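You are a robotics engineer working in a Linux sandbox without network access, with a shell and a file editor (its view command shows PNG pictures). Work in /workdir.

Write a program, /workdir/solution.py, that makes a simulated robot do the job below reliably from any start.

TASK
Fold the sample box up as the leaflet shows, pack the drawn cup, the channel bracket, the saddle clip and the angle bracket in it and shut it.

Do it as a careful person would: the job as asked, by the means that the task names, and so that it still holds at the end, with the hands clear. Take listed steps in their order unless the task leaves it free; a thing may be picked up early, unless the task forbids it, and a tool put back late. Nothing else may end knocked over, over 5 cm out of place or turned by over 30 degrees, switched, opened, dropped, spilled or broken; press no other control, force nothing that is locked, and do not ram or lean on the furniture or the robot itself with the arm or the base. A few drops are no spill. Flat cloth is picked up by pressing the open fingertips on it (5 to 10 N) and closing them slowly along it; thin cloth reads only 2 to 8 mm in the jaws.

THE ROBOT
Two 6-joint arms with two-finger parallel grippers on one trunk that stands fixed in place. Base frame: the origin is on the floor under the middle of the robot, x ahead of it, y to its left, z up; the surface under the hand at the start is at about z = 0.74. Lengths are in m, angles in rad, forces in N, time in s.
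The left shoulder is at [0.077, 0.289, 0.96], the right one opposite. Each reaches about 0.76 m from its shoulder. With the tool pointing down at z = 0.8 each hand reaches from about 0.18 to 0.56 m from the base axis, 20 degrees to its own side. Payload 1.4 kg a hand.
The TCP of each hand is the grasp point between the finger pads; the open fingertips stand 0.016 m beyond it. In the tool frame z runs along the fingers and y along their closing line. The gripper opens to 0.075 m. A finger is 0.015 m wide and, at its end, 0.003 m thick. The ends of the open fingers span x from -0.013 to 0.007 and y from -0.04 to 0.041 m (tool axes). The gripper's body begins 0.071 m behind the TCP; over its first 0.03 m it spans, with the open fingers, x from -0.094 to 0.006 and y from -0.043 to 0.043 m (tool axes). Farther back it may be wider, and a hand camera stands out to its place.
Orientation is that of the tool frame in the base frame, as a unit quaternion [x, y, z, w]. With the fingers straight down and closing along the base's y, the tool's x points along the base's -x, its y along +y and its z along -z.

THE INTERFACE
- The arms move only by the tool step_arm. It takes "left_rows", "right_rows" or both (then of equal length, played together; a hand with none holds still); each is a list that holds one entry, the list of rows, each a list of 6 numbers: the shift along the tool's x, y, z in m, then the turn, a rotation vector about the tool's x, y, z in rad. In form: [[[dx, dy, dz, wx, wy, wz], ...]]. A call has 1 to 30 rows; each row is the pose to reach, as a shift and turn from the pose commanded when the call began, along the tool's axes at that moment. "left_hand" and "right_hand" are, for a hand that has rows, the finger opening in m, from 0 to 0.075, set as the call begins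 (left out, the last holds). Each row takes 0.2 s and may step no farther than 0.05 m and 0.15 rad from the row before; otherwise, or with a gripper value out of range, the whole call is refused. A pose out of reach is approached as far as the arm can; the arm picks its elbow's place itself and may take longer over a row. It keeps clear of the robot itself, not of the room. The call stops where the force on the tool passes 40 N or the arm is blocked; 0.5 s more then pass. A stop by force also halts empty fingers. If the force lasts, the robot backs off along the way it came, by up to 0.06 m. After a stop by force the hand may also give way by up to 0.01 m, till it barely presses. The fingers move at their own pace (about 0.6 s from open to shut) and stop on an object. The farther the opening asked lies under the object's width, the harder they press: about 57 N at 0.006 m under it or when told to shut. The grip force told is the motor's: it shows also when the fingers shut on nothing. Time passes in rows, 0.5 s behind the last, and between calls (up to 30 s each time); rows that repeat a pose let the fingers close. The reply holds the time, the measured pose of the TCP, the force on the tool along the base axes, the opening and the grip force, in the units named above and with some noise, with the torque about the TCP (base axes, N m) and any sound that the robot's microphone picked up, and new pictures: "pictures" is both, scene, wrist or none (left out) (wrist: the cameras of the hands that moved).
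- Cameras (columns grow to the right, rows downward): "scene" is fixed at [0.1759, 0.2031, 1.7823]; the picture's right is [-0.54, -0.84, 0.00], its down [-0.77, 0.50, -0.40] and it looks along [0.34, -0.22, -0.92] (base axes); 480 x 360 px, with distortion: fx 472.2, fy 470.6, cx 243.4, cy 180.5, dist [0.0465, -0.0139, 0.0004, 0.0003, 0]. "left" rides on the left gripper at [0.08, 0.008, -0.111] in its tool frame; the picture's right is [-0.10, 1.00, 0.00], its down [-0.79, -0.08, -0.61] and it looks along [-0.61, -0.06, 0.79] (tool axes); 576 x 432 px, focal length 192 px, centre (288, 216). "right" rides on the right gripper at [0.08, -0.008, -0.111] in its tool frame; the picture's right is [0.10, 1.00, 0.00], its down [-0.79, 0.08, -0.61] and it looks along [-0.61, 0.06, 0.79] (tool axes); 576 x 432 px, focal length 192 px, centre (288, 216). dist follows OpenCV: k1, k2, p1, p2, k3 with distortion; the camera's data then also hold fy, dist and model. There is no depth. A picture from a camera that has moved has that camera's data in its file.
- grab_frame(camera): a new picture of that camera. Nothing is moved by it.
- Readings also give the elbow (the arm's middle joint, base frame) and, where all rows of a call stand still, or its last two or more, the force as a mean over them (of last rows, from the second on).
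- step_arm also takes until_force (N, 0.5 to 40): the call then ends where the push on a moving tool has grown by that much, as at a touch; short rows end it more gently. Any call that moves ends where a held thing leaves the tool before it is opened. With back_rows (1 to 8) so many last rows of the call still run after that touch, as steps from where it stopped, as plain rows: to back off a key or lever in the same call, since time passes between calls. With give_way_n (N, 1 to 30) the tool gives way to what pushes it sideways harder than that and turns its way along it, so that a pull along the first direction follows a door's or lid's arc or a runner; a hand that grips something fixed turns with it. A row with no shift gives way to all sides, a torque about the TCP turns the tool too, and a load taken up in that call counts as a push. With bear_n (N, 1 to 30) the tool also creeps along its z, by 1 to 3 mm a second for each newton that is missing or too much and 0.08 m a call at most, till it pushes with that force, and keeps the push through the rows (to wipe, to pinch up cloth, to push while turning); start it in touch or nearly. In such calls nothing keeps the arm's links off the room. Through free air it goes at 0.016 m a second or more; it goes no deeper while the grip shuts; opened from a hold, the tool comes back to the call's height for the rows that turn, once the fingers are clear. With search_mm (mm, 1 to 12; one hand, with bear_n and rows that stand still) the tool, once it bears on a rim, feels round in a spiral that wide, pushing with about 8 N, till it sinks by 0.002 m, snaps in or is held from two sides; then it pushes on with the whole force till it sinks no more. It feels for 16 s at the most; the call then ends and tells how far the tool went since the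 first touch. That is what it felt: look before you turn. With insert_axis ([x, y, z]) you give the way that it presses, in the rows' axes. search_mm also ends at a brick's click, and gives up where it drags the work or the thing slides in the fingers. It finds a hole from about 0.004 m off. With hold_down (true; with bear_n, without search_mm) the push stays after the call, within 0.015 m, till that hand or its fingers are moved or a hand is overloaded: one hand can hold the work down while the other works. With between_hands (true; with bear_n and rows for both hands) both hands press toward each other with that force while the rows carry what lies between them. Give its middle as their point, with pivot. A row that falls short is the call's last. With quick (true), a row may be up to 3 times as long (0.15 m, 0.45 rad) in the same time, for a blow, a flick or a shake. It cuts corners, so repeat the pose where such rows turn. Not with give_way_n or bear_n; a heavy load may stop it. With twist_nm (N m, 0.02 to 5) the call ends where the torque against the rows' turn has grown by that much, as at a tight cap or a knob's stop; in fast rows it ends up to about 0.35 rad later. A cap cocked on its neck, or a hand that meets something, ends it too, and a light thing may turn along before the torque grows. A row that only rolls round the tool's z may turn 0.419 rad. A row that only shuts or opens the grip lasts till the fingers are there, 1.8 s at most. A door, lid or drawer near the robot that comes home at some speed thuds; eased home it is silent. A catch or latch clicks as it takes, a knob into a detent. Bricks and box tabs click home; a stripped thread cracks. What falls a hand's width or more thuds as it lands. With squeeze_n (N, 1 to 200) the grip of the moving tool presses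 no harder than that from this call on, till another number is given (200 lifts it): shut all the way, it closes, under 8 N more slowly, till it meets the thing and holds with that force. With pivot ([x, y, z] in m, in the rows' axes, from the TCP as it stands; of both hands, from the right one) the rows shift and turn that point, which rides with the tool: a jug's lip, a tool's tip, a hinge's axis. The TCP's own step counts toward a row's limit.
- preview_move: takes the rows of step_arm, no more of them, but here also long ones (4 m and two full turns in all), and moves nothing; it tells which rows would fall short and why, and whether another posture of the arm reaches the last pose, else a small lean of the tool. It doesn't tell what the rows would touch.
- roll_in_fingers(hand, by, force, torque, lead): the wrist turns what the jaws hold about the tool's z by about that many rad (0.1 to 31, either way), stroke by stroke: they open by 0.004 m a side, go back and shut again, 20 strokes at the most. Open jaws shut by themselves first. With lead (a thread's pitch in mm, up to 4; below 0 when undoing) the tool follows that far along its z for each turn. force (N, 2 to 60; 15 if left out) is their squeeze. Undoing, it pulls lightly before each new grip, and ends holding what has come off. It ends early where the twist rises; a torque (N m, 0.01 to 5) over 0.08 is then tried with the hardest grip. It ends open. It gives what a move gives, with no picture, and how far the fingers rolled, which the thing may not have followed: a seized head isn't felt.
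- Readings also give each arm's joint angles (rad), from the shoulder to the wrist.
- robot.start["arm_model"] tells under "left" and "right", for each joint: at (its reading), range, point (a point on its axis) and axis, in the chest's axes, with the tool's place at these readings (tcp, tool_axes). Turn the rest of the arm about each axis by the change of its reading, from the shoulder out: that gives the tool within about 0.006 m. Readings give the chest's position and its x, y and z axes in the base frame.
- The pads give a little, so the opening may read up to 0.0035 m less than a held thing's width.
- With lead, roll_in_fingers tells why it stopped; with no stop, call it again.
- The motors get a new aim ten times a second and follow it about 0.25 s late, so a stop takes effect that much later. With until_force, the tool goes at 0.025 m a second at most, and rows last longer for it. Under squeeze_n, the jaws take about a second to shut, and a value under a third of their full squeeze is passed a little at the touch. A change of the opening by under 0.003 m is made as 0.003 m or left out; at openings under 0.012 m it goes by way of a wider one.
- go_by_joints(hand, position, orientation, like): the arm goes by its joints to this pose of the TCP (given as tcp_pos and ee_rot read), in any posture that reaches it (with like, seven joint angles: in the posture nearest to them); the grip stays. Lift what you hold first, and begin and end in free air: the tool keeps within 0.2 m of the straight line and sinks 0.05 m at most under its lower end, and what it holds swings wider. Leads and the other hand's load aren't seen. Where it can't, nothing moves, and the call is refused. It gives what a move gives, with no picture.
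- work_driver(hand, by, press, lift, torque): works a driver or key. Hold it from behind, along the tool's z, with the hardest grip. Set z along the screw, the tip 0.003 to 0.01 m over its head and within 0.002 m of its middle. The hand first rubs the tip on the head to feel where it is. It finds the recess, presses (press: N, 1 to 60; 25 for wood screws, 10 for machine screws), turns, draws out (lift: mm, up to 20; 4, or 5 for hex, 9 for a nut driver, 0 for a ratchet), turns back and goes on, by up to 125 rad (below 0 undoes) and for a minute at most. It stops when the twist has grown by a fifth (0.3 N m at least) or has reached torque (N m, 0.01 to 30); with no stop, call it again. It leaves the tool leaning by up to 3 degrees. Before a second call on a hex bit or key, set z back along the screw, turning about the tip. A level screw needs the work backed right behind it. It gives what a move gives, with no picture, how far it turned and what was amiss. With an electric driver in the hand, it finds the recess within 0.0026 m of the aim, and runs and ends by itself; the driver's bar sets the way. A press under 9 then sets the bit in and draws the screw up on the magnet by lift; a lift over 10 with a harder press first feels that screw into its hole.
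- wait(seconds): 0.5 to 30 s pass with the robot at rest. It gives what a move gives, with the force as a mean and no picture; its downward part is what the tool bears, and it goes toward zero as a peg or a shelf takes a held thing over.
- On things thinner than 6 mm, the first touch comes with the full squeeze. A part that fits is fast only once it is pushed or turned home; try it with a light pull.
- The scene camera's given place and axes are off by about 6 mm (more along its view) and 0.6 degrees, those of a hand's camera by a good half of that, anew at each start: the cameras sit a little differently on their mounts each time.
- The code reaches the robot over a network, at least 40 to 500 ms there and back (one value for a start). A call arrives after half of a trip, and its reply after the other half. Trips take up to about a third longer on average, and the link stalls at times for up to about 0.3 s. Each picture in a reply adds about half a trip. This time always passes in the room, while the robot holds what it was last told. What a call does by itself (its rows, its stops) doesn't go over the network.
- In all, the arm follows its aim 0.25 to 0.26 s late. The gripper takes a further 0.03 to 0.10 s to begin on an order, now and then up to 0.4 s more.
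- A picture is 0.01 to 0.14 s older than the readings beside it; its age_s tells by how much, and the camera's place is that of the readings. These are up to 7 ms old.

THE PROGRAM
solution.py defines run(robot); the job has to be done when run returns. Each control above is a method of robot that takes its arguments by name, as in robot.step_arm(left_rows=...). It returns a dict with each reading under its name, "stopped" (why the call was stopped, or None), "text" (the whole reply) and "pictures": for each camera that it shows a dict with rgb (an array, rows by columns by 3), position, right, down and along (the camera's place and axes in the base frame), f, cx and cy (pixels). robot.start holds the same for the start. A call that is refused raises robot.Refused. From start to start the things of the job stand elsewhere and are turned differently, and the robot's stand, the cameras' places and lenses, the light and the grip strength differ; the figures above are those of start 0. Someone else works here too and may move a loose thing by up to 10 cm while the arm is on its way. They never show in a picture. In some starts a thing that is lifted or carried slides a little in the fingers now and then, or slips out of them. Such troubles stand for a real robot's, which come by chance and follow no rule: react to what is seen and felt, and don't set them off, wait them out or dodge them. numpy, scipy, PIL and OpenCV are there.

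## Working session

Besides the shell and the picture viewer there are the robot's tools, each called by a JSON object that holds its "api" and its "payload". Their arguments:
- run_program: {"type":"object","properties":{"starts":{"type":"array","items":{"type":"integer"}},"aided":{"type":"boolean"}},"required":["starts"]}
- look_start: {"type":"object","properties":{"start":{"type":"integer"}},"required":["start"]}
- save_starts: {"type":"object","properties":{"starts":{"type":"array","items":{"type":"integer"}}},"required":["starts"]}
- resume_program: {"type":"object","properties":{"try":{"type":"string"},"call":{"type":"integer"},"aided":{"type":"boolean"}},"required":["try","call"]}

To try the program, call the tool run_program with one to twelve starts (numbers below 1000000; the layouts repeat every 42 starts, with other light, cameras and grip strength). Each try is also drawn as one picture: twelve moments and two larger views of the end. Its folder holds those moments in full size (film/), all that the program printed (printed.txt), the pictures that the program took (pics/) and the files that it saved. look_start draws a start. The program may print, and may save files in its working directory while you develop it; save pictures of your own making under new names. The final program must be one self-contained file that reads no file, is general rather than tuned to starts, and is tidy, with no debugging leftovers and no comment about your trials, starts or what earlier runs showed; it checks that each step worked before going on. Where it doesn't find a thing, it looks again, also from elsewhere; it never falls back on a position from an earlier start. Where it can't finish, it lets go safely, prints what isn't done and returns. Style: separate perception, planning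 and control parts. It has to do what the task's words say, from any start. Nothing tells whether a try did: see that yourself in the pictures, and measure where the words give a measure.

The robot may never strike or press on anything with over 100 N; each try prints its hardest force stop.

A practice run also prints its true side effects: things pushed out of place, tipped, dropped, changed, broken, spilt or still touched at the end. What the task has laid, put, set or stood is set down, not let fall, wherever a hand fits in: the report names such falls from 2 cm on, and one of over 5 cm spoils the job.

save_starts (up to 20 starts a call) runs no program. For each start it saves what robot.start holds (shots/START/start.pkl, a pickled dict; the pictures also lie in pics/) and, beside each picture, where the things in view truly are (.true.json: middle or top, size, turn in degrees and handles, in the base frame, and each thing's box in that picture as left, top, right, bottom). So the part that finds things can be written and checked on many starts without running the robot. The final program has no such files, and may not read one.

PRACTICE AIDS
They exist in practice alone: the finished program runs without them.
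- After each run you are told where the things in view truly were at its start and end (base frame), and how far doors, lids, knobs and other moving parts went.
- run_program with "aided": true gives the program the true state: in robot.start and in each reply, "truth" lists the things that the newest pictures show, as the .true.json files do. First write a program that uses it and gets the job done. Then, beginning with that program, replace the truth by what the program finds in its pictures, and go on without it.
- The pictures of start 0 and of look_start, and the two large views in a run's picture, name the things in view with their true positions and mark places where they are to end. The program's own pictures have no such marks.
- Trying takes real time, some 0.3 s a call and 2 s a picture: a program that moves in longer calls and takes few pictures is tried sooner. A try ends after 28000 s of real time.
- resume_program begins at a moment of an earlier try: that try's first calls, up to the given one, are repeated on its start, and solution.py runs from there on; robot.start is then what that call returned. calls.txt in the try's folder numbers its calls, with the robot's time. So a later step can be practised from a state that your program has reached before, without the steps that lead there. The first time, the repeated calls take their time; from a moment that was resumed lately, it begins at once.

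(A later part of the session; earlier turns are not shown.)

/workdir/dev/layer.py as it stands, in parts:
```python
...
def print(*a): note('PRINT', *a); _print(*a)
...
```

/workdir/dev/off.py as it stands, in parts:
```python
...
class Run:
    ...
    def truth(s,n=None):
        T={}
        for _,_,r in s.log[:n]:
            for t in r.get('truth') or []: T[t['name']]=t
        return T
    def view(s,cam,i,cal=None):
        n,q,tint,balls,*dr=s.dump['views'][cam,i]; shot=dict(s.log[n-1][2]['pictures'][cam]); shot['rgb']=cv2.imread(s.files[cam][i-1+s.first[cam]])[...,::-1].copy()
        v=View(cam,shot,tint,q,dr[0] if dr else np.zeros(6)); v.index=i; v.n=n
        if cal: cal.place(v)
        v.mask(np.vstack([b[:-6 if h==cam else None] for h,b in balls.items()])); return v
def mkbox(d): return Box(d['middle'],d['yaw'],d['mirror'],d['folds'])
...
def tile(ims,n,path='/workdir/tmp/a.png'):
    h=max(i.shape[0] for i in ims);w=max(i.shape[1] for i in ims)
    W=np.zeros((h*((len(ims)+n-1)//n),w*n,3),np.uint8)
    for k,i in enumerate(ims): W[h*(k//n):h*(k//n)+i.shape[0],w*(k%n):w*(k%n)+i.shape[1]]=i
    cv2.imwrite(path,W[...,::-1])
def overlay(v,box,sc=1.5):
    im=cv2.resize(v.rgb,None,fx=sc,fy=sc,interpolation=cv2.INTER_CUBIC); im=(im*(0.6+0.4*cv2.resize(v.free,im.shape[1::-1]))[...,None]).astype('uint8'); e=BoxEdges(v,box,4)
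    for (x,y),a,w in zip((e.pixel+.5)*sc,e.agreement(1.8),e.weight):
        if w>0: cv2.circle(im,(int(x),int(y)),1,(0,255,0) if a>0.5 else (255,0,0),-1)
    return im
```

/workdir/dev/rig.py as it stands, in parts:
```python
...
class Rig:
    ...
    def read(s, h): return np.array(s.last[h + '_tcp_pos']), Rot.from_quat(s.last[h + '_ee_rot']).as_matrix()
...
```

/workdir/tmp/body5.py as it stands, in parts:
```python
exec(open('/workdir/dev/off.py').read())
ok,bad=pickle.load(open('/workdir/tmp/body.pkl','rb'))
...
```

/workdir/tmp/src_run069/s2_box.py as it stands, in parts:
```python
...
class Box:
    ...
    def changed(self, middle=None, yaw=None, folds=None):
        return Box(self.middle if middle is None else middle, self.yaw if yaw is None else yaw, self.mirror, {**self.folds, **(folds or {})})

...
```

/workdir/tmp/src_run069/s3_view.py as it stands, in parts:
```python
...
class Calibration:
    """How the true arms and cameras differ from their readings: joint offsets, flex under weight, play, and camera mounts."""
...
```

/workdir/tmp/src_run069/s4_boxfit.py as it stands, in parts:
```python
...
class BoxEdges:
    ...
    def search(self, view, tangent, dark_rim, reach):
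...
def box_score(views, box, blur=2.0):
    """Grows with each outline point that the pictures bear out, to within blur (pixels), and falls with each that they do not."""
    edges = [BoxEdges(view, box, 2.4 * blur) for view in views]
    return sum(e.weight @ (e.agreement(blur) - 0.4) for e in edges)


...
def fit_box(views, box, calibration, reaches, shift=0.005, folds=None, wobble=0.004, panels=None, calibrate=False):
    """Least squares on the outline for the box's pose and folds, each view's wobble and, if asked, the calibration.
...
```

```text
truly, at the start (base frame, m): sample box middle [0.516, 0.026, 0.741], turned -171.0 degrees; drawn cup middle [0.366, -0.269, 0.749], turned -133.0 degrees; sample box inside top [0.516, 0.024, 0.743], turned -171.0 degrees; channel bracket middle [0.315, -0.079, 0.749], turned 124.0 degrees; saddle clip middle [0.397, 0.327, 0.749], turned 91.0 degrees; angle bracket middle [0.647, 0.261, 0.749], turned -119.0 degrees; sample box right front ear middle [0.389, 0.115, 0.741], turned to -0.0 degrees (shut 90.0, open 0.0); sample box right side middle [0.405, 0.009, 0.741], turned to 0.0 degrees (shut 90.0, open 0.0); sample box wall top middle [0.495, 0.16, 0.741], turned to -0.0 degrees (shut 90.0, open 0.0); sample box inner wall middle [0.491, 0.188, 0.741], turned to -0.0 degrees (shut 90.0, open 0.0); sample box front wall middle [0.499, 0.132, 0.741], turned to -0.0 degrees (shut 90.0, open 0.0); sample box right back ear middle [0.421, -0.097, 0.741], turned to 0.0 degrees (shut 90.0, open 0.0); sample box right lid wing middle [0.448, -0.2, 0.741], turned to 0.0 degrees (shut 90.0, open 0.0); sample box left front ear middle [0.61, 0.149, 0.741], turned to -0.0 degrees (shut 90.0, open 0.0); sample box back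 wall middle [0.532, -0.08, 0.741], turned to -0.0 degrees (shut 90.0, open 0.0); sample box left side middle [0.627, 0.043, 0.741], turned to 0.0 degrees (shut 90.0, open 0.0)
truly, at the end (base frame, m): sample box middle [0.378, 0.014, 0.741], turned 178.0 degrees; sample box inside top [0.378, 0.012, 0.743], turned 178.0 degrees; sample box wall top middle [0.381, 0.092, 0.792], turned to 92.3 degrees (shut 90.0, open 0.0); sample box front wall middle [0.381, 0.096, 0.767], turned to 89.4 degrees (shut 90.0, open 0.0); sample box inner wall middle [0.381, 0.088, 0.767], turned to 86.9 degrees (shut 90.0, open 0.0); sample box lid flap middle [0.381, 0.085, 0.765], turned to 88.0 degrees (shut 90.0, open 0.0); sample box right back ear middle [0.317, -0.062, 0.767], turned to 89.8 degrees (shut 90.0, open 0.0); sample box back wall middle [0.375, -0.068, 0.767], turned to 90.2 degrees (shut 90.0, open 0.0); sample box right side middle [0.292, 0.017, 0.767], turned to 89.5 degrees (shut 90.0, open 0.0); sample box right lid wing middle [0.296, 0.015, 0.769], turned to 91.0 degrees (shut 90.0, open 0.0); sample box lid middle [0.378, 0.009, 0.789], turned to 92.2 degrees (shut 90.0, open 0.0)
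truly, parts that move: sample box right front ear turns from 90 (shut) to 0 (open) degrees: -0 at the start, -30.6 to 151.6 on the way, 89.6 at the end; sample box right side turns from 90 (shut) to 0 (open) degrees: 0 at the start, 0 to 147.5 on the way, 89.5 at the end; sample box wall top turns from 90 (shut) to 0 (open) degrees: -0 at the start, -0.2 to 98.4 on the way, 92.3 at the end; sample box inner wall turns from 90 (shut) to 0 (open) degrees: -0 at the start, -1.1 to 109.2 on the way, 86.9 at the end; sample box front wall turns from 90 (shut) to 0 (open) degrees: -0 at the start, -0.2 to 90.6 on the way, 89.4 at the end; sample box right back ear turns from 90 (shut) to 0 (open) degrees: 0 at the start, -30.5 to 160.9 on the way, 89.8 at the end; sample box right lid wing turns from 90 (shut) to 0 (open) degrees: 0 at the start, 0 to 167.8 on the way, 91 at the end; sample box left front ear turns from 90 (shut) to 0 (open) degrees: -0 at the start, -27 to 151.4 on the way, 89.6 at the end
Trying to turn in the front ears: stopped in row 3 (right hand): the force on the tool passed its limit at 40 N (the readings are from after the stop); the commanded pose is now the measured one
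The box is folded, packed and shut.

start 75: the program ran to its end; ended at 1624 s after 958 calls; force stops 0; side effects: none; picture: runs/069_start75/film.png
truly, at the start (base frame, m): sample box middle [0.377, -0.009, 0.741], turned -165.0 degrees; drawn cup middle [0.426, -0.41, 0.749], turned 81.0 degrees; sample box inside top [0.377, -0.01, 0.743], turned -165.0 degrees; channel bracket middle [0.276, -0.254, 0.749], turned -130.0 degrees; saddle clip middle [0.611, 0.3, 0.749], turned 159.0 degrees; angle bracket middle [0.533, 0.429, 0.749], turned -52.0 degrees; sample box right back ear middle [0.296, -0.141, 0.741], turned to 0.0 degrees (shut 90.0, open 0.0); sample box back wall middle [0.405, -0.112, 0.741], turned to -0.0 degrees (shut 90.0, open 0.0); sample box right lid wing middle [0.334, -0.241, 0.741], turned to 0.0 degrees (shut 90.0, open 0.0); sample box lid middle [0.431, -0.211, 0.741], turned to 0.0 degrees (shut 90.0, open 0.0); sample box right side middle [0.268, -0.038, 0.741], turned to 0.0 degrees (shut 90.0, open 0.0); sample box lid flap middle [0.457, -0.305, 0.741], turned to 0.0 degrees (shut 90.0, open 0.0); sample box left back ear middle [0.513, -0.083, 0.741], turned to 0.0 degrees (shut 90.0, open 0.0); sample box left lid wing middle [0.53, -0.187, 0.741], turned to 0.0 degrees (shut 90.0, open 0.0); sample box left side middle [0.485, 0.021, 0.741], turned to 0.0 degrees (shut 90.0, open 0.0); sample box right front ear middle [0.24, 0.066, 0.741], turned to -0.0 degrees (shut 90.0, open 0.0)
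truly, at the end (base frame, m): sample box middle [0.379, 0.014, 0.741], turned 178.0 degrees; sample box inside top [0.379, 0.012, 0.743], turned 178.0 degrees; sample box wall top middle [0.382, 0.092, 0.792], turned to 92.3 degrees (shut 90.0, open 0.0); sample box front wall middle [0.382, 0.095, 0.767], turned to 89.5 degrees (shut 90.0, open 0.0); sample box inner wall middle [0.382, 0.088, 0.767], turned to 86.9 degrees (shut 90.0, open 0.0); sample box lid flap middle [0.382, 0.085, 0.765], turned to 86.9 degrees (shut 90.0, open 0.0); sample box right back ear middle [0.318, -0.062, 0.767], turned to 89.6 degrees (shut 90.0, open 0.0); sample box back wall middle [0.376, -0.068, 0.767], turned to 89.4 degrees (shut 90.0, open 0.0); sample box right side middle [0.292, 0.017, 0.767], turned to 89.5 degrees (shut 90.0, open 0.0); sample box right lid wing middle [0.297, 0.014, 0.769], turned to 90.7 degrees (shut 90.0, open 0.0); sample box lid middle [0.379, 0.008, 0.789], turned to 93.1 degrees (shut 90.0, open 0.0)
truly, parts that move: sample box right back ear turns from 90 (shut) to 0 (open) degrees: 0 at the start, -19.7 to 160.9 on the way, 89.6 at the end; sample box back wall turns from 90 (shut) to 0 (open) degrees: -0 at the start, -1.3 to 90.5 on the way, 89.4 at the end; sample box right lid wing turns from 90 (shut) to 0 (open) degrees: 0 at the start, 0 to 169.1 on the way, 90.7 at the end; sample box lid turns from 90 (shut) to 0 (open) degrees: 0 at the start, -1.2 to 93.1 on the way, 93.1 at the end; sample box right side turns from 90 (shut) to 0 (open) degrees: 0 at the start, 0 to 143.4 on the way, 89.5 at the end; sample box lid flap turns from 90 (shut) to 0 (open) degrees: 0 at the start, 0 to 113.7 on the way, 86.9 at the end; sample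 box left back ear turns from 90 (shut) to 0 (open) degrees: 0 at the start, -25.9 to 155.3 on the way, 89.6 at the end; sample box left lid wing turns from 90 (shut) to 0 (open) degrees: 0 at the start, 0 to 172 on the way, 97.8 at the end
The box is folded, packed and shut.

start 67: the program ran to its end; ended at 1641 s after 975 calls; force stops 0; side effects: none; picture: runs/069_start67/film.png
truly, at the start (base frame, m): sample box middle [0.417, 0.132, 0.741], turned 14.0 degrees; drawn cup middle [0.6, -0.189, 0.749], turned 7.0 degrees; sample box inside top [0.417, 0.133, 0.743], turned 14.0 degrees; channel bracket middle [0.495, -0.156, 0.749], turned 67.0 degrees; saddle clip middle [0.565, 0.477, 0.749], turned -52.0 degrees; angle bracket middle [0.42, 0.569, 0.749], turned 65.0 degrees; sample box left back ear middle [0.282, 0.207, 0.741], turned to 0.0 degrees (shut 90.0, open 0.0); sample box left lid wing middle [0.266, 0.312, 0.741], turned to 0.0 degrees (shut 90.0, open 0.0); sample box back wall middle [0.391, 0.236, 0.741], turned to -0.0 degrees (shut 90.0, open 0.0); sample box lid middle [0.365, 0.335, 0.741], turned to -0.0 degrees (shut 90.0, open 0.0); sample box left side middle [0.309, 0.104, 0.741], turned to -0.0 degrees (shut 90.0, open 0.0); sample box lid flap middle [0.341, 0.429, 0.741], turned to 0.0 degrees (shut 90.0, open 0.0); sample box right back ear middle [0.499, 0.263, 0.741], turned to 0.0 degrees (shut 90.0, open 0.0); sample box right lid wing middle [0.463, 0.363, 0.741], turned to 0.0 degrees (shut 90.0, open 0.0); sample box right side middle [0.526, 0.16, 0.741], turned to -0.0 degrees (shut 90.0, open 0.0); sample box left front ear middle [0.335, 0.0, 0.741], turned to -0.0 degrees (shut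 90.0, open 0.0)
truly, at the end (base frame, m): sample box middle [0.375, -0.019, 0.741], turned 0.0 degrees; sample box inside top [0.375, -0.017, 0.743], turned 0.0 degrees; channel bracket middle [0.34, -0.043, 0.752], turned 128.0 degrees; sample box wall top middle [0.376, -0.097, 0.792], turned to 92.6 degrees (shut 90.0, open 0.0); sample box front wall middle [0.376, -0.101, 0.767], turned to 89.5 degrees (shut 90.0, open 0.0); sample box inner wall middle [0.376, -0.093, 0.767], turned to 86.5 degrees (shut 90.0, open 0.0); sample box lid flap middle [0.376, -0.089, 0.768], turned to 86.2 degrees (shut 90.0, open 0.0); sample box left back ear middle [0.317, 0.059, 0.767], turned to 90.0 degrees (shut 90.0, open 0.0); sample box back wall middle [0.375, 0.064, 0.767], turned to 87.6 degrees (shut 90.0, open 0.0); sample box left side middle [0.289, -0.019, 0.767], turned to 89.6 degrees (shut 90.0, open 0.0); sample box left lid wing middle [0.294, -0.015, 0.771], turned to 91.0 degrees (shut 90.0, open 0.0); sample box lid middle [0.375, -0.012, 0.791], turned to 93.6 degrees (shut 90.0, open 0.0)
truly, parts that move: sample box left back ear turns from 90 (shut) to 0 (open) degrees: 0 at the start, -28.3 to 160.9 on the way, 90 at the end; sample box left lid wing turns from 90 (shut) to 0 (open) degrees: 0 at the start, 0 to 169.1 on the way, 91 at the end; sample box back wall turns from 90 (shut) to 0 (open) degrees: -0 at the start, -0.7 to 90.6 on the way, 87.6 at the end; sample box lid turns from 90 (shut) to 0 (open) degrees: -0 at the start, -1.2 to 93.6 on the way, 93.6 at the end; sample box left side turns from 90 (shut) to 0 (open) degrees: -0 at the start, -0 to 147 on the way, 89.6 at the end; sample box lid flap turns from 90 (shut) to 0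 (open) degrees: 0 at the start, 0 to 114.2 on the way, 86.2 at the end; sample box right back ear turns from 90 (shut) to 0 (open) degrees: 0 at the start, -28 to 157.8 on the way, 91.6 at the end; sample box right lid wing turns from 90 (shut) to 0 (open) degrees: 0 at the start, 0 to 172 on the way, 100.1 at the end
The box is folded, packed and shut.
```

```bash
cd /workdir; awk '/=== 4/{f=1} f' runs/069_start21/notes.txt | head -32 | cut -c1-200; cat tmp/dry_all.txt | grep edge | cut -c1-150; grep -c TROUBLE tmp/dry_all.txt
```

```text
[295 t603] === 4 roll and lock the front wall
[300 t615] look l13 q0.83:141 at 389,-52,0 err 1,-2,0 w1
[307 t628] look r28 q0.90:114 at 389,-54,0 err 1,-3,-0 w1 fr=0(0) ri=0(-0) in=2(0)
[307 t628] stroke 22 18 -3 -> True
[314 t650] stroke 31 18 -3 -> True
[323 t671] begin
[337 t696] look r29 q0.90:109 at 389,-54,0 err 1,-3,-0 w1 fr=12(11) ri=7(10) in=12(11)
[337 t696] crease_rim
[362 t740] look r30 q0.85:131 at 388,-56,0 err -0,-5,-0 w1 fr=56(52) ri=89(49) in=89(11)
[362 t740] roll_over
[381 t774] look r31 q0.88:110 at 389,-53,0 err 0,-3,-0 w2 fr=23(15) ri=33(59) in=33(11) ns=90(88)
[381 t774] crease_rim
[407 t818] look r32 q0.85:160 at 388,-54,0 err -0,-5,-0 w0 fr=33(26) ri=60(59) in=63(11)
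[407 t818] crease_rim
[426 t850] look r33 q0.88:127 at 388,-53,0 err -1,-3,0 w1 fr=20(18) ri=35(55) in=32(10)
[426 t850] crease_rim
[453 t897] look r34 q0.85:161 at 388,-55,0 err -1,-5,-0 w0 fr=33(26) ri=59(59) in=61(11)
[453 t897] crease_rim
[474 t934] look r35 q0.88:122 at 389,-52,0 err -1,-2,-0 w1 fr=19(17) ri=34(54) in=31(10)
[474 t934] crease_rim
[501 t981] look r36 q0.84:161 at 388,-55,0 err -1,-4,0 w0 fr=32(26) ri=60(59) in=62(11)
[501 t981] crease_rim
[519 t1014] PRINT Trying to roll and lock the front wall: the front wall does not lock
[519 t1014] let_go
[528 t1037] look l14 q0.70:158 at 390,-53,0 err 1,-2,-0 w1 fr=52(17) ri=30(55) in=20(10)
[537 t1052] look r37 q0.89:130 at 389,-52,0 err 1,-1,-0 w1 fr=19(17) ri=34(55) in=31(10)
[537 t1052] crease_rim
[561 t1095] look r38 q0.85:162 at 388,-56,0 err -1,-5,-0 w0 fr=33(26) ri=59(59) in=61(11)
[561 t1095] crease_rim
[582 t1132] look r39 q0.89:124 at 388,-53,0 err -0,-2,-0 w1 fr=20(18) ri=34(55) in=31(10)
[582 t1132] crease_rim
[609 t1179] look r40 q0.84:162 at 387,-57,1 err -1,-5,0 w0 fr=32(26) ri=60(59) in=63(11)
0 edge 0.25 t1098 calls 530 looks 70 cpu 31 char0 sadl0 angl45 drar0 char0 sadl0 angl0
1 edge 0.19 t1074 calls 515 looks 67 cpu 26 char0 sadl24 drar0 char0 sadl0 angl0
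2 edge 0.20 t1100 calls 527 looks 69 cpu 27 drar0 angl24 char24 drar0 char0 sadl0 angl0
3 edge 0.19 t1067 calls 511 looks 66 cpu 36 char0 sadl12 drar0 char0 sadl0 angl0
4 edge 0.24 t1149 calls 558 looks 76 cpu 51 char0 angl0 drar0 sadl0 drar0 char0 sadl0 angl0
5 edge 0.23 t1142 calls 550 looks 75 cpu 33 char0 drar0 sadl24 drar0 char0 sadl0 angl0
6 edge 0.30 t1103 calls 535 looks 71 cpu 156 sadl0 drar0 angl0 char40 drar0 char0 sadl0 angl0
7 edge 0.19 t1103 calls 527 looks 69 cpu 51 drar0 char0 angl0 drar0 char0 sadl0 angl0
8 edge 0.24 t1151 calls 554 looks 76 cpu 55 angl0 sadl0 drar0 char40 drar0 char0 sadl0 angl0
9 edge 0.24 t1091 calls 527 looks 71 cpu 26 drar0 char33 drar0 char0 sadl0 angl0
10 edge 0.24 t1122 calls 535 looks 72 cpu 36 drar0 sadl33 drar0 char0 sadl0 angl0
11 edge 0.16 t1095 calls 522 looks 68 cpu 27 sadl14 char0 drar0 char0 sadl0 angl0
12 edge 0.24 t1136 calls 547 looks 74 cpu 29 sadl0 drar0 char0 drar0 char0 sadl0 angl0
13 edge 0.28 t1117 calls 536 looks 71 cpu 28 sadl0 drar0 char24 drar0 char0 sadl0 angl0
14 edge 0.23 t1154 calls 560 looks 77 cpu 34 char0 drar0 sadl0 angl33 drar0 char0 sadl0 angl0
15 edge 0.20 t1070 calls 511 looks 67 cpu 32 drar26 drar0 char0 sadl0 angl0
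16 edge 0.28 t1108 calls 530 looks 69 cpu 37 sadl0 angl45 char49 drar0 char0 sadl0 angl0
17 edge 0.23 t1151 calls 556 looks 76 cpu 41 char0 angl0 drar0 sadl0 drar0 char0 sadl0 angl0
18 edge 0.28 t1094 calls 527 looks 69 cpu 37 char0 angl24 drar45 drar0 char0 sadl0 angl0
19 edge 0.20 t1067 calls 513 looks 67 cpu 24 sadl0 drar0 drar0 char0 sadl0 angl0
20 edge 0.24 t1130 calls 545 looks 74 cpu 31 angl0 drar0 char24 drar0 char0 sadl0 angl0
21 edge 0.15 t1112 calls 533 looks 71 cpu 34 char0 drar0 drar0 char0 sadl14 angl26 angl0
22 edge 0.24 t1128 calls 539 looks 73 cpu 41 angl0 sadl0 drar0 char0 sadl0 angl0
23 edge 0.24 t1150 calls 549 looks 74 cpu 45 angl0 char33 sadl45 drar0 char0 sadl0 angl0
24 edge 0.33 t1088 calls 521 looks 69 cpu 35 angl0 char33 drar0 char0 sadl0 angl0
25 edge 0.27 t1103 calls 531 looks 70 cpu 39 char0 sadl24 drar24 drar0 char0 sadl0 angl0
26 edge 0.33 t1148 calls 550 looks 73 cpu 43 angl0 char12 sadl45 drar49 drar0 char0 sadl0 angl0
27 edge 0.19 t1084 calls 525 looks 69 cpu 44 char14 drar0 sadl0 drar0 char0 sadl0 angl0
28 edge 0.20 t1113 calls 534 looks 70 cpu 49 char0 angl0 drar24 drar0 char0 sadl0 angl0
29 edge 0.19 t1094 calls 527 looks 69 cpu 39 drar0 sadl0 char0 drar0 char0 sadl0 angl0
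30 edge 0.21 t1096 calls 527 looks 69 cpu 27 char0 drar0 angl0 drar0 char0 sadl0 angl0
31 edge 0.20 t1097 calls 529 looks 70 cpu 24 sadl0 char0 drar0 drar0 char0 sadl14 angl0
32 edge 0.24 t1157 calls 555 looks 75 cpu 25 sadl0 angl0 char0 drar0 drar0 char0 sadl0 angl0
33 edge 0.22 t1123 calls 536 looks 71 cpu 28 char0 angl12 sadl24 drar0 char0 sadl0 angl0
34 edge 0.24 t1142 calls 550 looks 75 cpu 26 sadl0 drar0 char0 drar0 char0 sadl0 angl0
35 edge 0.24 t1138 calls 547 looks 74 cpu 27 char0 angl0 drar33 drar0 char0 sadl0 angl0
36 edge 0.32 t1134 calls 547 looks 74 cpu 34 char0 drar33 sadl33 angl33 drar0 char0 sadl0 angl0
37 edge 0.24 t1160 calls 555 looks 75 cpu 38 angl0 chal0 drar0 drar0 chal0 sadl0 angl0
38 edge 0.29 t1078 calls 520 looks 68 cpu 28 char0 angl0 sadl33 drar0 char0 sadl0 angl0
39 edge 0.28 t1111 calls 532 looks 70 cpu 32 sadl0 char24 angl33 drar0 char0 sadl0 angl0
40 edge 0.23 t1091 calls 523 looks 69 cpu 35 char0 drar0 drar0 char0 sadl0 angl0
41 edge 0.29 t1111 calls 531 looks 70 cpu 39 angl24 drar24 char45 drar0 char0 sadl0 angl0
0
```

```bash
cd /workdir; X=1 python3 tmp/lg.py 069_start21 r 337 426 fw wt iw | cut -c1-150; sed -n '/^def track_box/,/^def /p' src/s4_boxfit.py; sed -n '/^def search_folds/,/^def /p' src/s4_boxfit.py
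```

```text
338 s2 G -5,-190,62 at -7,-191,60 F 0,0,0 ft 4,2,0 g60 rot 0,0,0 ap185 sl0.76 | 11,10,11
339 s6 G -5,-180,6 at -7,-181,6 F 0,0,0 ft 1,0,1 g60 rot 0,0,0 ap162 sl0.95 | 11,10,11
340 s1 G -5,-180,6 at -10,-180,4 F 0,0,0 ft -3,-1,1 g60 rot 0,1,0 ap160 sl0.94 | 11,10,11
341 s1 G -5,-180,6 at -2,-179,5 F 0,0,0 ft -4,0,0 g60 rot 0,0,0 ap159 sl0.95 | 11,10,11
342 s1 G -5,-180,6 at -6,-179,5 F 0,0,0 ft 2,1,-1 g60 rot 0,0,0 ap160 sl0.95 | 11,10,11
343 s2 G -5,-173,6 at -6,-164,6 F 0,4,-2 ft -2,-3,0 g60 rot -2,0,1 ap145 sl0.95 | 13,14,14
344 s4 G -5,-164,24 at -5,-150,23 F 0,4,-1 ft 2,-1,-2 g60 rot -3,0,0 ap135 sl0.90 | 23,16,16
345 s4 G -5,-151,40 at -7,-143,32 F 0,3,-4 ft -3,-1,-2 g60 rot -2,1,0 ap131 sl0.86 | 29,17,16
346 s4 G -5,-135,54 at -7,-135,51 F 0,1,0 ft -1,-2,-3 g60 rot 0,0,0 ap128 sl0.80 | 37,17,17
347 s4 G -5,-117,64 at -7,-120,63 F 0,1,2 ft 0,-3,-2 g60 rot 0,1,0 ap116 sl0.74 | 49,16,15
348 s4 G -5,-99,71 at -7,-103,71 F 0,2,1 ft -5,-5,0 g60 rot 1,0,0 ap100 sl0.72 | 64,16,15
349 s4 G -5,-79,73 at -7,-76,76 F 0,3,1 ft 1,-3,0 g60 rot 0,0,0 ap75 sl0.70 | 85,15,14
350 s1 G -5,-79,73 at -7,-76,75 F 0,2,0 ft -1,-2,1 g60 rot 0,0,0 ap75 sl0.70 | 85,15,14
351 s3 G -5,-72,69 at -7,-69,72 F 0,3,-1 ft -4,-3,3 g60 rot 0,0,0 ap67 sl0.70 | 90,17,15
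352 s3 G -5,-67,64 at -6,-68,72 F 0,2,-2 ft -2,-4,6 g60 rot 0,0,0 ap66 sl0.71 | 90,19,16
353 s2 G -5,-66,64 at -6,-64,70 F 0,4,-3 ft -2,-5,6 g60 rot 0,0,0 ap62 sl0.72 | 91,25,20
354 s2 G -5,-65,61 at -6,-63,69 F 0,3,-5 ft -1,-4,8 g60 rot 0,0,0 ap61 sl0.72 | 91,28,21
355 s2 G -5,-64,60 at -6,-60,64 F 0,4,-7 ft -2,-3,7 g60 rot -1,0,0 ap58 sl0.73 | 91,41,22
356 s2 G -5,-63,56 at -6,-58,58 F 0,1,-8 ft 0,0,9 g60 rot -1,0,0 ap56 sl0.76 | 90,62,22
357 s2 G -5,-63,51 at -5,-64,50 F 0,-2,-8 ft 1,1,9 g60 rot 0,0,0 ap59 sl0.77 | 86,86,22
358 w0 G -5,-63,51 at -5,-64,50 F 0,-2,-8 ft 2,1,9 g60 rot 0,0,0 ap59 sl0.77 | 86,88,21
359 s11 G -5,-133,101 at -6,-133,100 F 0,0,0 ft 4,2,0 g60 rot 0,0,0 ap133 sl0.62 | 52,49,11
360 s4 G -8,-109,96 at -8,-109,97 F 0,0,0 ft -2,0,-1 g60 rot 0,0,0 ap133 sl0.59 | 52,49,11
361 w0 G -8,-109,96 at -8,-109,97 F 0,0,0 ft -2,-2,1 g60 rot 0,0,0 ap133 sl0.59 | 52,49,11
363 s7 G -6,-77,40 at -8,-92,42 F 0,0,0 ft 1,-6,6 g37 rot 2,0,1 ap137 sl0.99 | 12,94,14
364 s5 G -6,-84,28 at -7,-102,25 F 0,0,0 ft 0,-4,3 g37 rot 3,0,1 ap143 sl1.04 | 1,66,11
365 s7 G -6,-86,25 at -7,-128,20 F 0,0,-2 ft 0,-9,2 g37 rot 9,0,1 ap134 sl0.91 | 13,70,11
366 s2 G -6,-86,25 at -8,-114,34 F 0,6,-2 ft -4,-12,9 g37 rot 5,0,0 ap117 sl0.80 | 33,89,11
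367 s2 G -6,-86,25 at -8,-116,31 F 0,6,-6 ft -2,-12,10 g37 rot 6,1,0 ap106 sl0.72 | 29,94,11
368 s1 G -6,-86,25 at -8,-116,29 F 0,6,-8 ft 0,-11,10 g37 rot 6,1,0 ap106 sl0.72 | 28,96,11
369 s1 G -6,-86,25 at -8,-117,28 F 0,6,-9 ft 0,-12,9 g37 rot 6,1,0 ap106 sl0.72 | 26,98,11
370 s1 G -6,-86,25 at -8,-118,25 F 0,6,-9 ft 1,-12,8 g37 rot 7,1,0 ap106 sl0.72 | 22,100,11
371 s3 G -6,-85,21 at -9,-120,18 F 0,6,-8 ft 1,-12,6 g26 rot 8,1,0 ap111 sl0.75 | 14,106,9
372 s3 G -6,-85,17 at -8,-122,15 F 0,6,-6 ft 1,-11,5 g17 rot 9,0,-1 ap116 sl0.76 | 9,102,9
373 s6 G -6,-82,17 at -8,-126,16 F 0,0,0 ft 4,-7,1 g2 rot 9,0,0 ap139 sl0.85 | 9,78,6
374 s4 G -6,-80,17 at -8,-124,23 F 0,0,0 ft -5,-10,5 g2 rot 9,0,0 ap127 sl0.74 | 18,75,6
375 s4 G -6,-80,17 at -7,-124,24 F 0,0,0 ft -1,-8,4 g3 rot 9,0,0 ap127 sl0.75 | 18,75,7
376 s3 G -7,-124,24 at -7,-131,17 F 0,0,-4 ft 3,0,0 g3 rot 2,-1,0 ap144 sl0.86 | 10,72,11
377 s3 G -7,-124,24 at -11,-129,16 F 0,0,-4 ft 1,1,0 g30 rot 1,0,0 ap143 sl0.86 | 15,59,11
378 s5 G -7,-124,104 at -7,-127,103 F 0,0,0 ft -3,0,-2 g30 rot 1,0,0 ap164 sl0.56 | 15,59,11
379 s4 G -9,-92,111 at -9,-95,110 F 0,0,0 ft -3,-2,-1 g30 rot 1,0,0 ap138 sl0.53 | 15,59,11
380 w0 G -9,-92,111 at -8,-95,111 F 0,0,0 ft -3,-2,0 g30 rot 1,0,0 ap138 sl0.53 | 15,59,11
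382 s2 G -6,-146,98 at -6,-148,97 F 0,0,0 ft 3,1,0 g60 rot 0,1,0 ap149 sl0.63 | 15,59,11
383 s6 G -6,-141,41 at -8,-142,41 F 0,0,0 ft 1,0,0 g60 rot 0,0,0 ap133 sl0.83 | 15,59,11
384 s1 G -6,-141,41 at -8,-141,40 F 0,0,0 ft -3,-1,0 g60 rot 0,0,0 ap132 sl0.84 | 15,59,11
385 s1 G -6,-141,41 at -5,-141,41 F 0,0,0 ft -2,-1,-1 g60 rot 0,0,0 ap132 sl0.83 | 15,59,11
386 s2 G -6,-134,41 at -7,-135,41 F 0,0,0 ft -2,-1,1 g60 rot 0,0,0 ap127 sl0.83 | 16,59,11
387 s5 G -6,-117,64 at -5,-114,63 F 0,1,0 ft 1,-1,-2 g60 rot 0,0,0 ap112 sl0.76 | 36,59,11
388 s4 G -6,-98,71 at -5,-97,72 F 0,1,0 ft -3,-2,0 g60 rot 0,0,0 ap96 sl0.72 | 45,66,11
389 s4 G -6,-78,73 at -6,-79,73 F 0,1,0 ft -4,-2,0 g60 rot 0,0,0 ap79 sl0.72 | 54,72,12
390 s1 G -6,-78,73 at -6,-79,73 F 0,1,0 ft -3,-2,0 g60 rot 0,0,0 ap78 sl0.71 | 54,72,12
391 s2 G -6,-74,70 at -3,-64,70 F 0,3,0 ft -4,-3,1 g60 rot -1,0,0 ap64 sl0.73 | 58,80,13
392 s4 G -6,-64,62 at -2,-60,61 F 0,1,-2 ft -2,-2,1 g60 rot -1,0,0 ap59 sl0.75 | 56,92,15
393 s3 G -6,-62,54 at -2,-61,58 F 0,0,-2 ft 2,0,5 g60 rot 0,-1,0 ap60 sl0.76 | 54,94,16
394 s2 G -6,-62,52 at -2,-62,56 F 0,0,-2 ft 1,-1,7 g60 rot 0,-1,0 ap60 sl0.77 | 53,96,17
395 s2 G -6,-62,51 at -2,-62,56 F 0,-1,-3 ft 2,1,8 g60 rot 0,-1,0 ap60 sl0.77 | 53,96,17
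396 s2 G -6,-62,51 at -2,-63,55 F 0,-1,-5 ft 1,1,10 g60 rot 0,-1,0 ap60 sl0.77 | 53,96,18
397 s2 G -6,-62,51 at -1,-64,55 F 0,-2,-7 ft 3,1,13 g60 rot 0,-1,0 ap61 sl0.77 | 53,96,18
398 s2 G -6,-62,51 at -2,-65,55 F 0,-2,-9 ft 2,1,14 g60 rot 0,-1,0 ap62 sl0.77 | 53,96,18
399 s2 G -6,-62,51 at -1,-65,54 F 0,-2,-11 ft 1,1,15 g59 rot 0,-1,0 ap62 sl0.78 | 53,95,19
400 s2 G -6,-62,51 at -1,-65,54 F 0,-2,-11 ft 1,1,15 g59 rot 0,-1,0 ap62 sl0.78 | 53,95,19
401 s2 G -6,-62,51 at -1,-65,54 F 0,-2,-11 ft 1,1,16 g60 rot 0,-1,0 ap62 sl0.78 | 53,95,19
402 s2 G -6,-62,51 at -1,-65,54 F 0,-2,-11 ft 0,1,16 g60 rot 0,-1,0 ap62 sl0.78 | 53,95,19
403 w0 G -6,-62,51 at -1,-65,54 F 0,-2,-11 ft 2,1,16 g60 rot 0,-1,0 ap62 sl0.78 | 52,95,19
404 s12 G -6,-132,101 at -7,-131,99 F 0,0,0 ft 2,1,0 g60 rot 0,0,0 ap132 sl0.63 | 26,59,11
405 s4 G -9,-108,96 at -8,-109,96 F 0,0,0 ft -2,-2,0 g60 rot 0,0,0 ap134 sl0.59 | 26,59,11
406 w0 G -9,-108,96 at -8,-109,96 F 0,0,0 ft -2,-1,0 g60 rot 0,0,0 ap134 sl0.59 | 26,59,11
408 s2 G -6,-95,82 at -7,-97,81 F 0,0,0 ft -1,-1,1 g60 rot 0,0,0 ap96 sl0.69 | 26,59,11
409 s5 G -6,-119,43 at -7,-120,43 F 0,0,0 ft 0,0,1 g60 rot 0,0,0 ap112 sl0.82 | 18,55,10
410 s2 G -6,-112,43 at -7,-114,42 F 0,0,0 ft -2,-1,0 g60 rot 0,0,0 ap107 sl0.82 | 18,56,10
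411 s2 G -6,-113,50 at -7,-110,47 F 0,1,-1 ft 0,0,-1 g60 rot -1,0,0 ap106 sl0.81 | 18,56,10
412 s1 G -6,-114,55 at -6,-112,56 F 0,1,1 ft 0,1,-2 g60 rot -1,0,0 ap108 sl0.79 | 18,56,10
413 s1 G -6,-115,59 at -9,-114,58 F 0,0,0 ft 0,0,-2 g60 rot 0,1,0 ap111 sl0.77 | 18,56,10
414 s1 G -6,-117,62 at -8,-115,62 F 0,0,1 ft 0,1,-1 g60 rot 0,0,0 ap112 sl0.76 | 18,56,10
415 s1 G -6,-118,64 at -7,-117,63 F 0,0,1 ft 0,1,-2 g60 rot 0,0,0 ap115 sl0.75 | 18,56,10
416 s4 G -6,-100,71 at -7,-99,71 F 0,0,1 ft -1,-1,0 g60 rot -1,0,0 ap98 sl0.73 | 18,56,10
417 s4 G -6,-79,73 at -6,-77,75 F 0,0,1 ft -2,-1,-1 g60 rot -1,0,0 ap77 sl0.71 | 18,56,10
418 s1 G -6,-79,73 at -7,-79,74 F 0,0,0 ft -2,-2,0 g60 rot 0,0,0 ap78 sl0.71 | 18,56,10
419 s3 G -6,-74,69 at -1,-61,70 F 0,3,-1 ft -3,-2,0 g60 rot -3,-1,-1 ap62 sl0.75 | 18,56,10
420 s4 G -6,-65,60 at -4,-60,56 F 0,1,-2 ft -1,-1,0 g60 rot -1,0,0 ap59 sl0.77 | 18,56,10
421 s3 G -6,-63,51 at -9,-66,46 F 0,0,-2 ft 0,-2,1 g60 rot 1,0,0 ap60 sl0.78 | 18,56,10
422 w0 G -6,-63,51 at -9,-66,46 F 0,0,-2 ft -1,-1,1 g60 rot 1,0,0 ap60 sl0.78 | 18,56,10
423 s9 G -6,-133,101 at -8,-134,99 F 0,0,0 ft 3,1,-1 g60 rot 0,1,0 ap136 sl0.63 | 18,55,10
424 s4 G -9,-110,96 at -10,-110,98 F 0,0,0 ft -3,-2,0 g60 rot 0,0,0 ap135 sl0.59 | 18,55,10
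425 w0 G -9,-110,96 at -10,-110,98 F 0,0,0 ft -2,-2,0 g60 rot 0,0,0 ap135 sl0.59 | 18,55,10
def track_box(views, box, calibration, searches):
    """Follows the box from where it was last seen: its pose by the panels that stayed, then the folds that are searched for, then all."""
    loose = {name: 6.0 for ranges in searches for names in ranges for name in names}
    folds = {name: 3.0 for name in NUMBER if box.folds[name]}
    for view in views:
        view.wobble = np.zeros(6)
    box = fit_box(views, box, calibration, (10, 6, 4), folds=folds, wobble=0.002, panels=~CARRIED[[NUMBER[name] for name in loose]].any(0))
    for ranges in searches:
        box = search_folds(views, box, calibration, ranges)
    return fit_box(views, box, calibration, (5, 4, 3, 3), shift=0.003, folds={**folds, **loose}, wobble=0.003)
def search_folds(views, box, calibration, ranges):
    """Tries all combinations of the given folds, refines the best few and keeps the one that fits best, in doubt the expected one.

    ranges: {panels that fold alike: angles}.
    """
    loose = {name: 6.0 for names in ranges for name in names}

    def unlike(one, other):
        return sum(abs(one.folds[name] - other.folds[name]) for name in loose)

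    def merit(guess, blur):
        return box_score(views, guess, blur) - min(unlike(guess, box) / 30, 1.5)

    guesses = [box.changed(folds={name: angle for names, angle in zip(ranges, angles) for name in names}) for angles in itertools.product(*ranges.values())]
    best = []
    for guess in sorted(guesses, key=lambda guess: -merit(guess, 4.0)):
        if len(best) < 4 * len(ranges) and all(unlike(guess, other) > 6 * len(loose) for other in best):
            best.append(guess)
    fits = [fit_box(views, guess, calibration, (8, 5, 3), shift=0.002, folds=loose, wobble=None) for guess in [*best, box]]
    return max(fits, key=lambda fit: merit(fit, 2.0))


def track_box(views, box, calibration, searches):
```

```bash
cd /workdir; cat src/s4_boxfit.py | sed -n 1,175p
```

```text
# ======================================================================================== perception: box

class BoxEdges:
    """The box's outline as a view should show it, each point with the best edge that the picture has within reach (pixels)."""

    def __init__(self, view, box, reach, panels=None):
        turns, shifts = box.frames
        keep = np.arange(len(EDGE_PANEL)) if panels is None else np.flatnonzero(panels[EDGE_PANEL])
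        turn = turns[EDGE_PANEL[keep]]
        middle = np.einsum('nij,nj->ni', turn, EDGE_PLACE[keep]) + shifts[EDGE_PANEL[keep]]
        shown = pick(view.free, view.project(middle)) > 0.99
        keep, turn, middle = keep[shown], turn[shown], middle[shown]
        outward, sight = np.einsum('nij,nj->ni', turn, EDGE_OUTWARD[keep]), view.eye - middle
        distance = np.linalg.norm(sight, axis=1)
        rim_shown = (sight * outward).sum(1) > 0
        lift = turn[:, :, 2] * (np.sign((sight * turn[:, :, 2]).sum(1)) * np.where(rim_shown, -CARD, CARD) / 2)[:, None]
        place, along = middle + lift, np.cross(turn[:, :, 2], outward)
        across = np.cross(along, sight)
        across *= (np.sign((across * (lift + 0.01 * outward)).sum(1)) / np.linalg.norm(across, axis=1))[:, None]
        probes = np.vstack([place + offset * across for offset in (-0.0006, 0.0015, 0.005)])
        depth, which = (a.reshape(3, -1) for a in box.first_hit(view.eye, probes - view.eye))
        on_table = (which[1:] < 0).all(0)
        seen = (which[0] == EDGE_PANEL[keep]) & ((depth[1] - 1) * distance > 0.008) & (on_table | (which[1:] >= 0).all(0))
        dark_rim = EDGE_CUT[keep] & ((sight * outward).sum(1) > 0.3 * distance)

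        self.place, self.panel, self.on_table = place[seen], EDGE_PANEL[keep][seen], on_table[seen]
        self.pixel = view.project(self.place)
        tangent = view.project(self.place + 0.001 * along[seen]) - self.pixel
        length = np.linalg.norm(tangent, axis=1) + 1e-9
        tangent /= length[:, None]
        self.normal = tangent[:, ::-1] * (1, -1)
        self.normal *= np.sign(((view.project(self.place + 0.001 * across[seen]) - self.pixel) * self.normal).sum(1))[:, None]
        self.offset, self.strength, known = self.search(view, tangent, dark_rim[seen], int(reach))
        self.weight = np.minimum(length, 1) * known * np.where(self.on_table, 1, 0.6)

    def search(self, view, tangent, dark_rim, reach):
        steps = np.arange(-reach - 6, reach + 7)
        line = self.pixel[:, None] + self.normal[:, None] * steps[:, None]
        card, table, not_card, light = np.moveaxis(sum(pick(view.layers, line + k * tangent[:, None]) for k in (-2, 0, 2)) / 3, -1, 0)
        free = pick(view.free, line)

        def at(values, shift):
            return values[:, 6 + shift:values.shape[1] - 6 + shift]

        card_within = np.maximum(at(card, -2), at(card, -5)) * (1 - at(table, -3))
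        silhouette = (at(not_card, 1) - at(not_card, -1)) / (0.5 * np.maximum(at(not_card, 3), 0) + 12) * card_within * (1 - at(card, 3))
        step = at(light, 1) - at(light, -1)
        shading = np.where(dark_rim[:, None], step / 0.3, abs(step) / 0.15) * at(card, 3) * (1 - at(table, -2))
        strength = np.maximum(np.where(self.on_table[:, None], silhouette, shading), 0) * at(free, 3) * at(free, -3)
        best = (strength * np.exp(-0.5 * (steps[6:-6] / reach) ** 2))[:, 1:-1].argmax(1) + 1
        before, peak, after = (strength[np.arange(len(best)), best + k] for k in (-1, 0, 1))
        offset = best - reach + np.clip(0.5 * (before - after) / np.minimum(before - 2 * peak + after, -1e-6), -1, 1)
        lit = (light[:, reach + 9:reach + 12].max(1) > np.log(36)) | ~self.on_table
        return offset, np.minimum(peak, 1), (free[:, reach + 3:reach + 10].min(1) > 0.99) & lit

    def agreement(self, blur):
        return ramp(self.strength, 0.15, 0.6) * np.exp(-0.5 * (self.offset / blur) ** 2)


def box_score(views, box, blur=2.0):
    """Grows with each outline point that the pictures bear out, to within blur (pixels), and falls with each that they do not."""
    edges = [BoxEdges(view, box, 2.4 * blur) for view in views]
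    return sum(e.weight @ (e.agreement(blur) - 0.4) for e in edges)


def box_quality(views, box, panels=None):
    """The share of the outline in sight that the pictures bear out, and how much of it is in sight."""
    edges = [BoxEdges(view, box, 4, panels) for view in views]
    amount = sum(e.weight.sum() for e in edges)
    return sum(e.weight @ e.agreement(1.8) for e in edges) / (amount + 1), amount


def search_box(views, box, radius, yaws):
    """The place within radius, and the yaw, at which most of the box's card falls on card in the pictures."""
    cell = 0.004
    faces = (box.faces() - box.middle) @ rz(box.yaw)
    levels = np.round(faces[:, 2] / 0.02).astype(int)
    span, reach = int(np.hypot(*faces[:, :2].T).max() / cell) + 2, int(radius / cell)
    offsets = np.arange(-span - reach, span + reach + 1) * cell
    grid = box.middle + np.stack([*np.meshgrid(offsets, offsets, indexing='ij'), np.zeros((len(offsets),) * 2)], -1)
    maps = {level: sum(pick((2 * view.card - 1) * view.free * ramp(view.bright + 40 * view.card, 30, 50), view.project(grid + 0.02 * level * UP))
                       for view in views).astype(np.float32) for level in np.unique(levels)}
    best = (-np.inf, box)
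    for yaw in yaws:
        cells = np.round((faces @ rz(yaw).T)[:, :2] / cell).astype(int) + span
        score = 0
        for level, evidence in maps.items():
            stamp = np.zeros((2 * span + 1,) * 2, np.float32)
            np.add.at(stamp, tuple(cells[levels == level].T), 1)
            score = score + cv2.matchTemplate(evidence, cv2.blur(stamp, (3, 3)), cv2.TM_CCORR)
        if score.max() > best[0]:
            shift = (np.array(np.unravel_index(score.argmax(), score.shape)) - reach) * cell
            best = (score.max(), box.changed(box.middle[:2] + shift, yaw))
    return best[1]


def fit_box(views, box, calibration, reaches, shift=0.005, folds=None, wobble=0.004, panels=None, calibrate=False):
    """Least squares on the outline for the box's pose and folds, each view's wobble and, if asked, the calibration.

    shift (m), folds ({panel: degrees}) and wobble (rad; None leaves it as it is) tell how far each is expected to be off.
    """
    names = [panel.name for panel in PANELS]
    spread = np.r_[shift, shift, shift / 0.15, [rad((folds or {}).get(name, 1.0 if box.folds[name] else 0.3)) for name in names],
                   Calibration.SPREAD * (1 if calibrate else 1e-4), np.full(6 * len(views), wobble or 1e-6)]
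    first = 3 + len(names)
    change = np.r_[np.zeros(first), calibration.values * calibrate, np.concatenate([view.wobble * bool(wobble) for view in views])]
    for reach in reaches:
        turns, shifts = box.frames
        axes = np.array([turn @ panel.axis for panel, turn in zip(PANELS, turns)]) * box.mirror
        pivots = np.array([turn @ panel.pivot for panel, turn in zip(PANELS, turns)]) + shifts
        blocks = []
        for i, view in enumerate(views):
            by_calibration, by_wobble = calibration.place(view)
            edges = BoxEdges(view, box, reach, panels)
            good = (edges.strength > 0.25) & (edges.weight > 0)
            place = edges.place[good]
            slope = view.pixel_slope(place, edges.normal[good])
            by_camera = -np.c_[slope, np.cross(place - view.eye, slope)]
            by_folds = (np.cross(axes, place[:, None] - pivots) * slope[:, None]).sum(2) * CARRIED.T[edges.panel[good]]
            rows = np.c_[slope[:, :2], np.cross(place - box.middle, slope)[:, 2], by_folds, by_camera @ by_calibration, by_camera @ by_wobble]
            columns = np.r_[:first + 36, first + 36 + 6 * i + np.arange(6)]
            blocks.append((rows, columns, edges.offset[good], (edges.weight * edges.strength)[good]))
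        step = np.zeros(len(spread))
        for scale in np.array([0.6, 0.4, 0.25, 0.2]) * reach:
            normal, right = np.diag(spread ** -2), -change / spread ** 2
            for rows, columns, offset, weight in blocks:
                weighted = rows.T * (weight / (1 + ((offset - rows @ step[columns]) / scale) ** 2) / max(1.0, scale) ** 2)
                normal[np.ix_(columns, columns)] += weighted @ rows
                right[columns] += weighted @ offset
            step = np.linalg.solve(normal, right)
        change += step
        box = box.changed(box.middle[:2] + step[:2], box.yaw + step[2],
                          {name: box.folds[name] + np.degrees(turn) for name, turn in zip(names, step[3:first]) if box.folds[name] or name in (folds or {})})
        calibration.values += step[first:first + 36] * calibrate
        for view, wobbled in zip(views, step[first + 36:].reshape(-1, 6)):
            view.wobble = view.wobble + wobbled
            calibration.place(view)
    return box


def search_folds(views, box, calibration, ranges):
    """Tries all combinations of the given folds, refines the best few and keeps the one that fits best, in doubt the expected one.

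    ranges: {panels that fold alike: angles}.
    """
    loose = {name: 6.0 for names in ranges for name in names}

    def unlike(one, other):
        return sum(abs(one.folds[name] - other.folds[name]) for name in loose)

    def merit(guess, blur):
        return box_score(views, guess, blur) - min(unlike(guess, box) / 30, 1.5)

    guesses = [box.changed(folds={name: angle for names, angle in zip(ranges, angles) for name in names}) for angles in itertools.product(*ranges.values())]
    best = []
    for guess in sorted(guesses, key=lambda guess: -merit(guess, 4.0)):
        if len(best) < 4 * len(ranges) and all(unlike(guess, other) > 6 * len(loose) for other in best):
            best.append(guess)
    fits = [fit_box(views, guess, calibration, (8, 5, 3), shift=0.002, folds=loose, wobble=None) for guess in [*best, box]]
    return max(fits, key=lambda fit: merit(fit, 2.0))


def track_box(views, box, calibration, searches):
    """Follows the box from where it was last seen: its pose by the panels that stayed, then the folds that are searched for, then all."""
    loose = {name: 6.0 for ranges in searches for names in ranges for name in names}
    folds = {name: 3.0 for name in NUMBER if box.folds[name]}
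    for view in views:
        view.wobble = np.zeros(6)
    box = fit_box(views, box, calibration, (10, 6, 4), folds=folds, wobble=0.002, panels=~CARRIED[[NUMBER[name] for name in loose]].any(0))
    for ranges in searches:
        box = search_folds(views, box, calibration, ranges)
    return fit_box(views, box, calibration, (5, 4, 3, 3), shift=0.003, folds={**folds, **loose}, wobble=0.003)
```

```bash
cd /workdir; python3 - <<'P'
import glob,re
for d in sorted(glob.glob('runs/06[4689]_start*')):
    L=open(d+'/notes.txt').read().split('\n'); on=False; out=[]
    for l in L:
        if '=== 4' in l: on=True
        elif '=== 5' in l: break
        elif on:
            t=l.split('] ')[-1]
            if t.startswith('look'):
                m=re.search(r'fr=(\S+)\((\S+)\) ri=(\S+)\((\S+)\) in=(\S+)\((\S+)\)',t)
                if m:
                    v=list(map(int,m.groups()))
                    if v[0]+v[1]>6: out.append(f"{v[0]},{v[2]+v[4]}({v[1]},{v[3]+v[5]})")
            elif not t.startswith(('  ','stroke')): out.append(t.split()[0][:5])
    print(d[5:],' '.join(out)[:190])
P
```

```text
064_start11 begin 21,8(14,18) creas 54,46(52,50) roll_ 90,180(90,179)
064_start13 begin 14,16(13,19) creas 54,46(52,51) roll_ 90,180(90,179)
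064_start16 begin 13,16(12,17) creas 56,62(52,61) roll_ 90,180(90,179)
064_start18 begin 13,20(13,19) creas 56,49(52,54) roll_ 90,180(90,180)
064_start2 9,-2(0,0) begin begin 23,-3(13,16) begin 18,11(19,16) creas 73,-1(52,50) creas 56,58(52,58) roll_ 90,180(90,179)
064_start21 begin 14,16(13,16) creas 57,50(53,57) roll_ 90,180(90,179)
064_start23 begin 10,20(10,22) creas 52,49(51,54) roll_ 90,180(90,179)
064_start26 begin 15,12(12,18) creas 55,62(51,59) roll_ 90,180(90,179)
064_start31 begin 13,12(12,14) creas 56,61(52,59) roll_ 89,191(90,179) press
064_start4 begin 13,18(13,15) creas 54,67(51,64) roll_ 90,180(90,179)
064_start41 begin 26,-7(14,13) begin 21,5(15,13) creas 69,8(52,44) creas 58,54(52,54) roll_ 90,180(90,179)
064_start7 begin 14,11(13,14) creas 54,47(52,52) roll_ 89,187(90,179) press
066_start10 begin 26,-3(14,17) creas 54,54(52,57) roll_ 90,180(90,179)
066_start12 PRINT let_g begin 15,18(14,20) creas 55,64(51,62) roll_ 90,180(90,179)
066_start14 slide begin 16,10(14,15) creas 54,48(52,52) roll_ 90,180(90,180)
066_start15 begin 14,12(14,18) creas 54,59(52,60) roll_ 90,180(90,179)
066_start17 begin 13,13(13,19) creas 54,62(51,57) roll_ 90,180(90,179)
066_start19 begin 15,8(13,16) creas 52,57(51,59) roll_ 90,180(90,179)
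066_start20 begin 13,17(14,12) creas 52,69(51,67) roll_ 90,180(90,179)Traceback (most recent call last):
  File "<stdin>", line 14, in <module>
IndexError: list index out of range
```

```bash
cd /workdir; cat > tmp/v21.py <<'P'
exec(open('/workdir/dev/off.py').read())
r=Run('069_start21'); cal=Calibration(); cal.values=r.dump['cal'].copy(); ims=[]
for n,seen,before,searches,after in r.dump['looks']:
    if n in (362,407):
        v=r.view(*seen[0],cal); T=r.truth(n)
        b=fit_box([v],mkbox(after),cal,(3,3),shift=0.0005,folds={}); ims.append(overlay(v,b,1.3))
        b=b.changed(folds={'front':T['sample box front wall']['now'],'rim':T['sample box wall top']['now'],'inner':T['sample box inner wall']['now']}); s0=box_score([v],b)
        ims.append(overlay(v,b,1.3)); print(n,box_score([v],mkbox(after)),s0)
tile(ims,2)
P
python3 tmp/v21.py
```

```text
362 26.194950968235194 -1.7871148969695048
407 70.74167021524511 33.92785841616464
```

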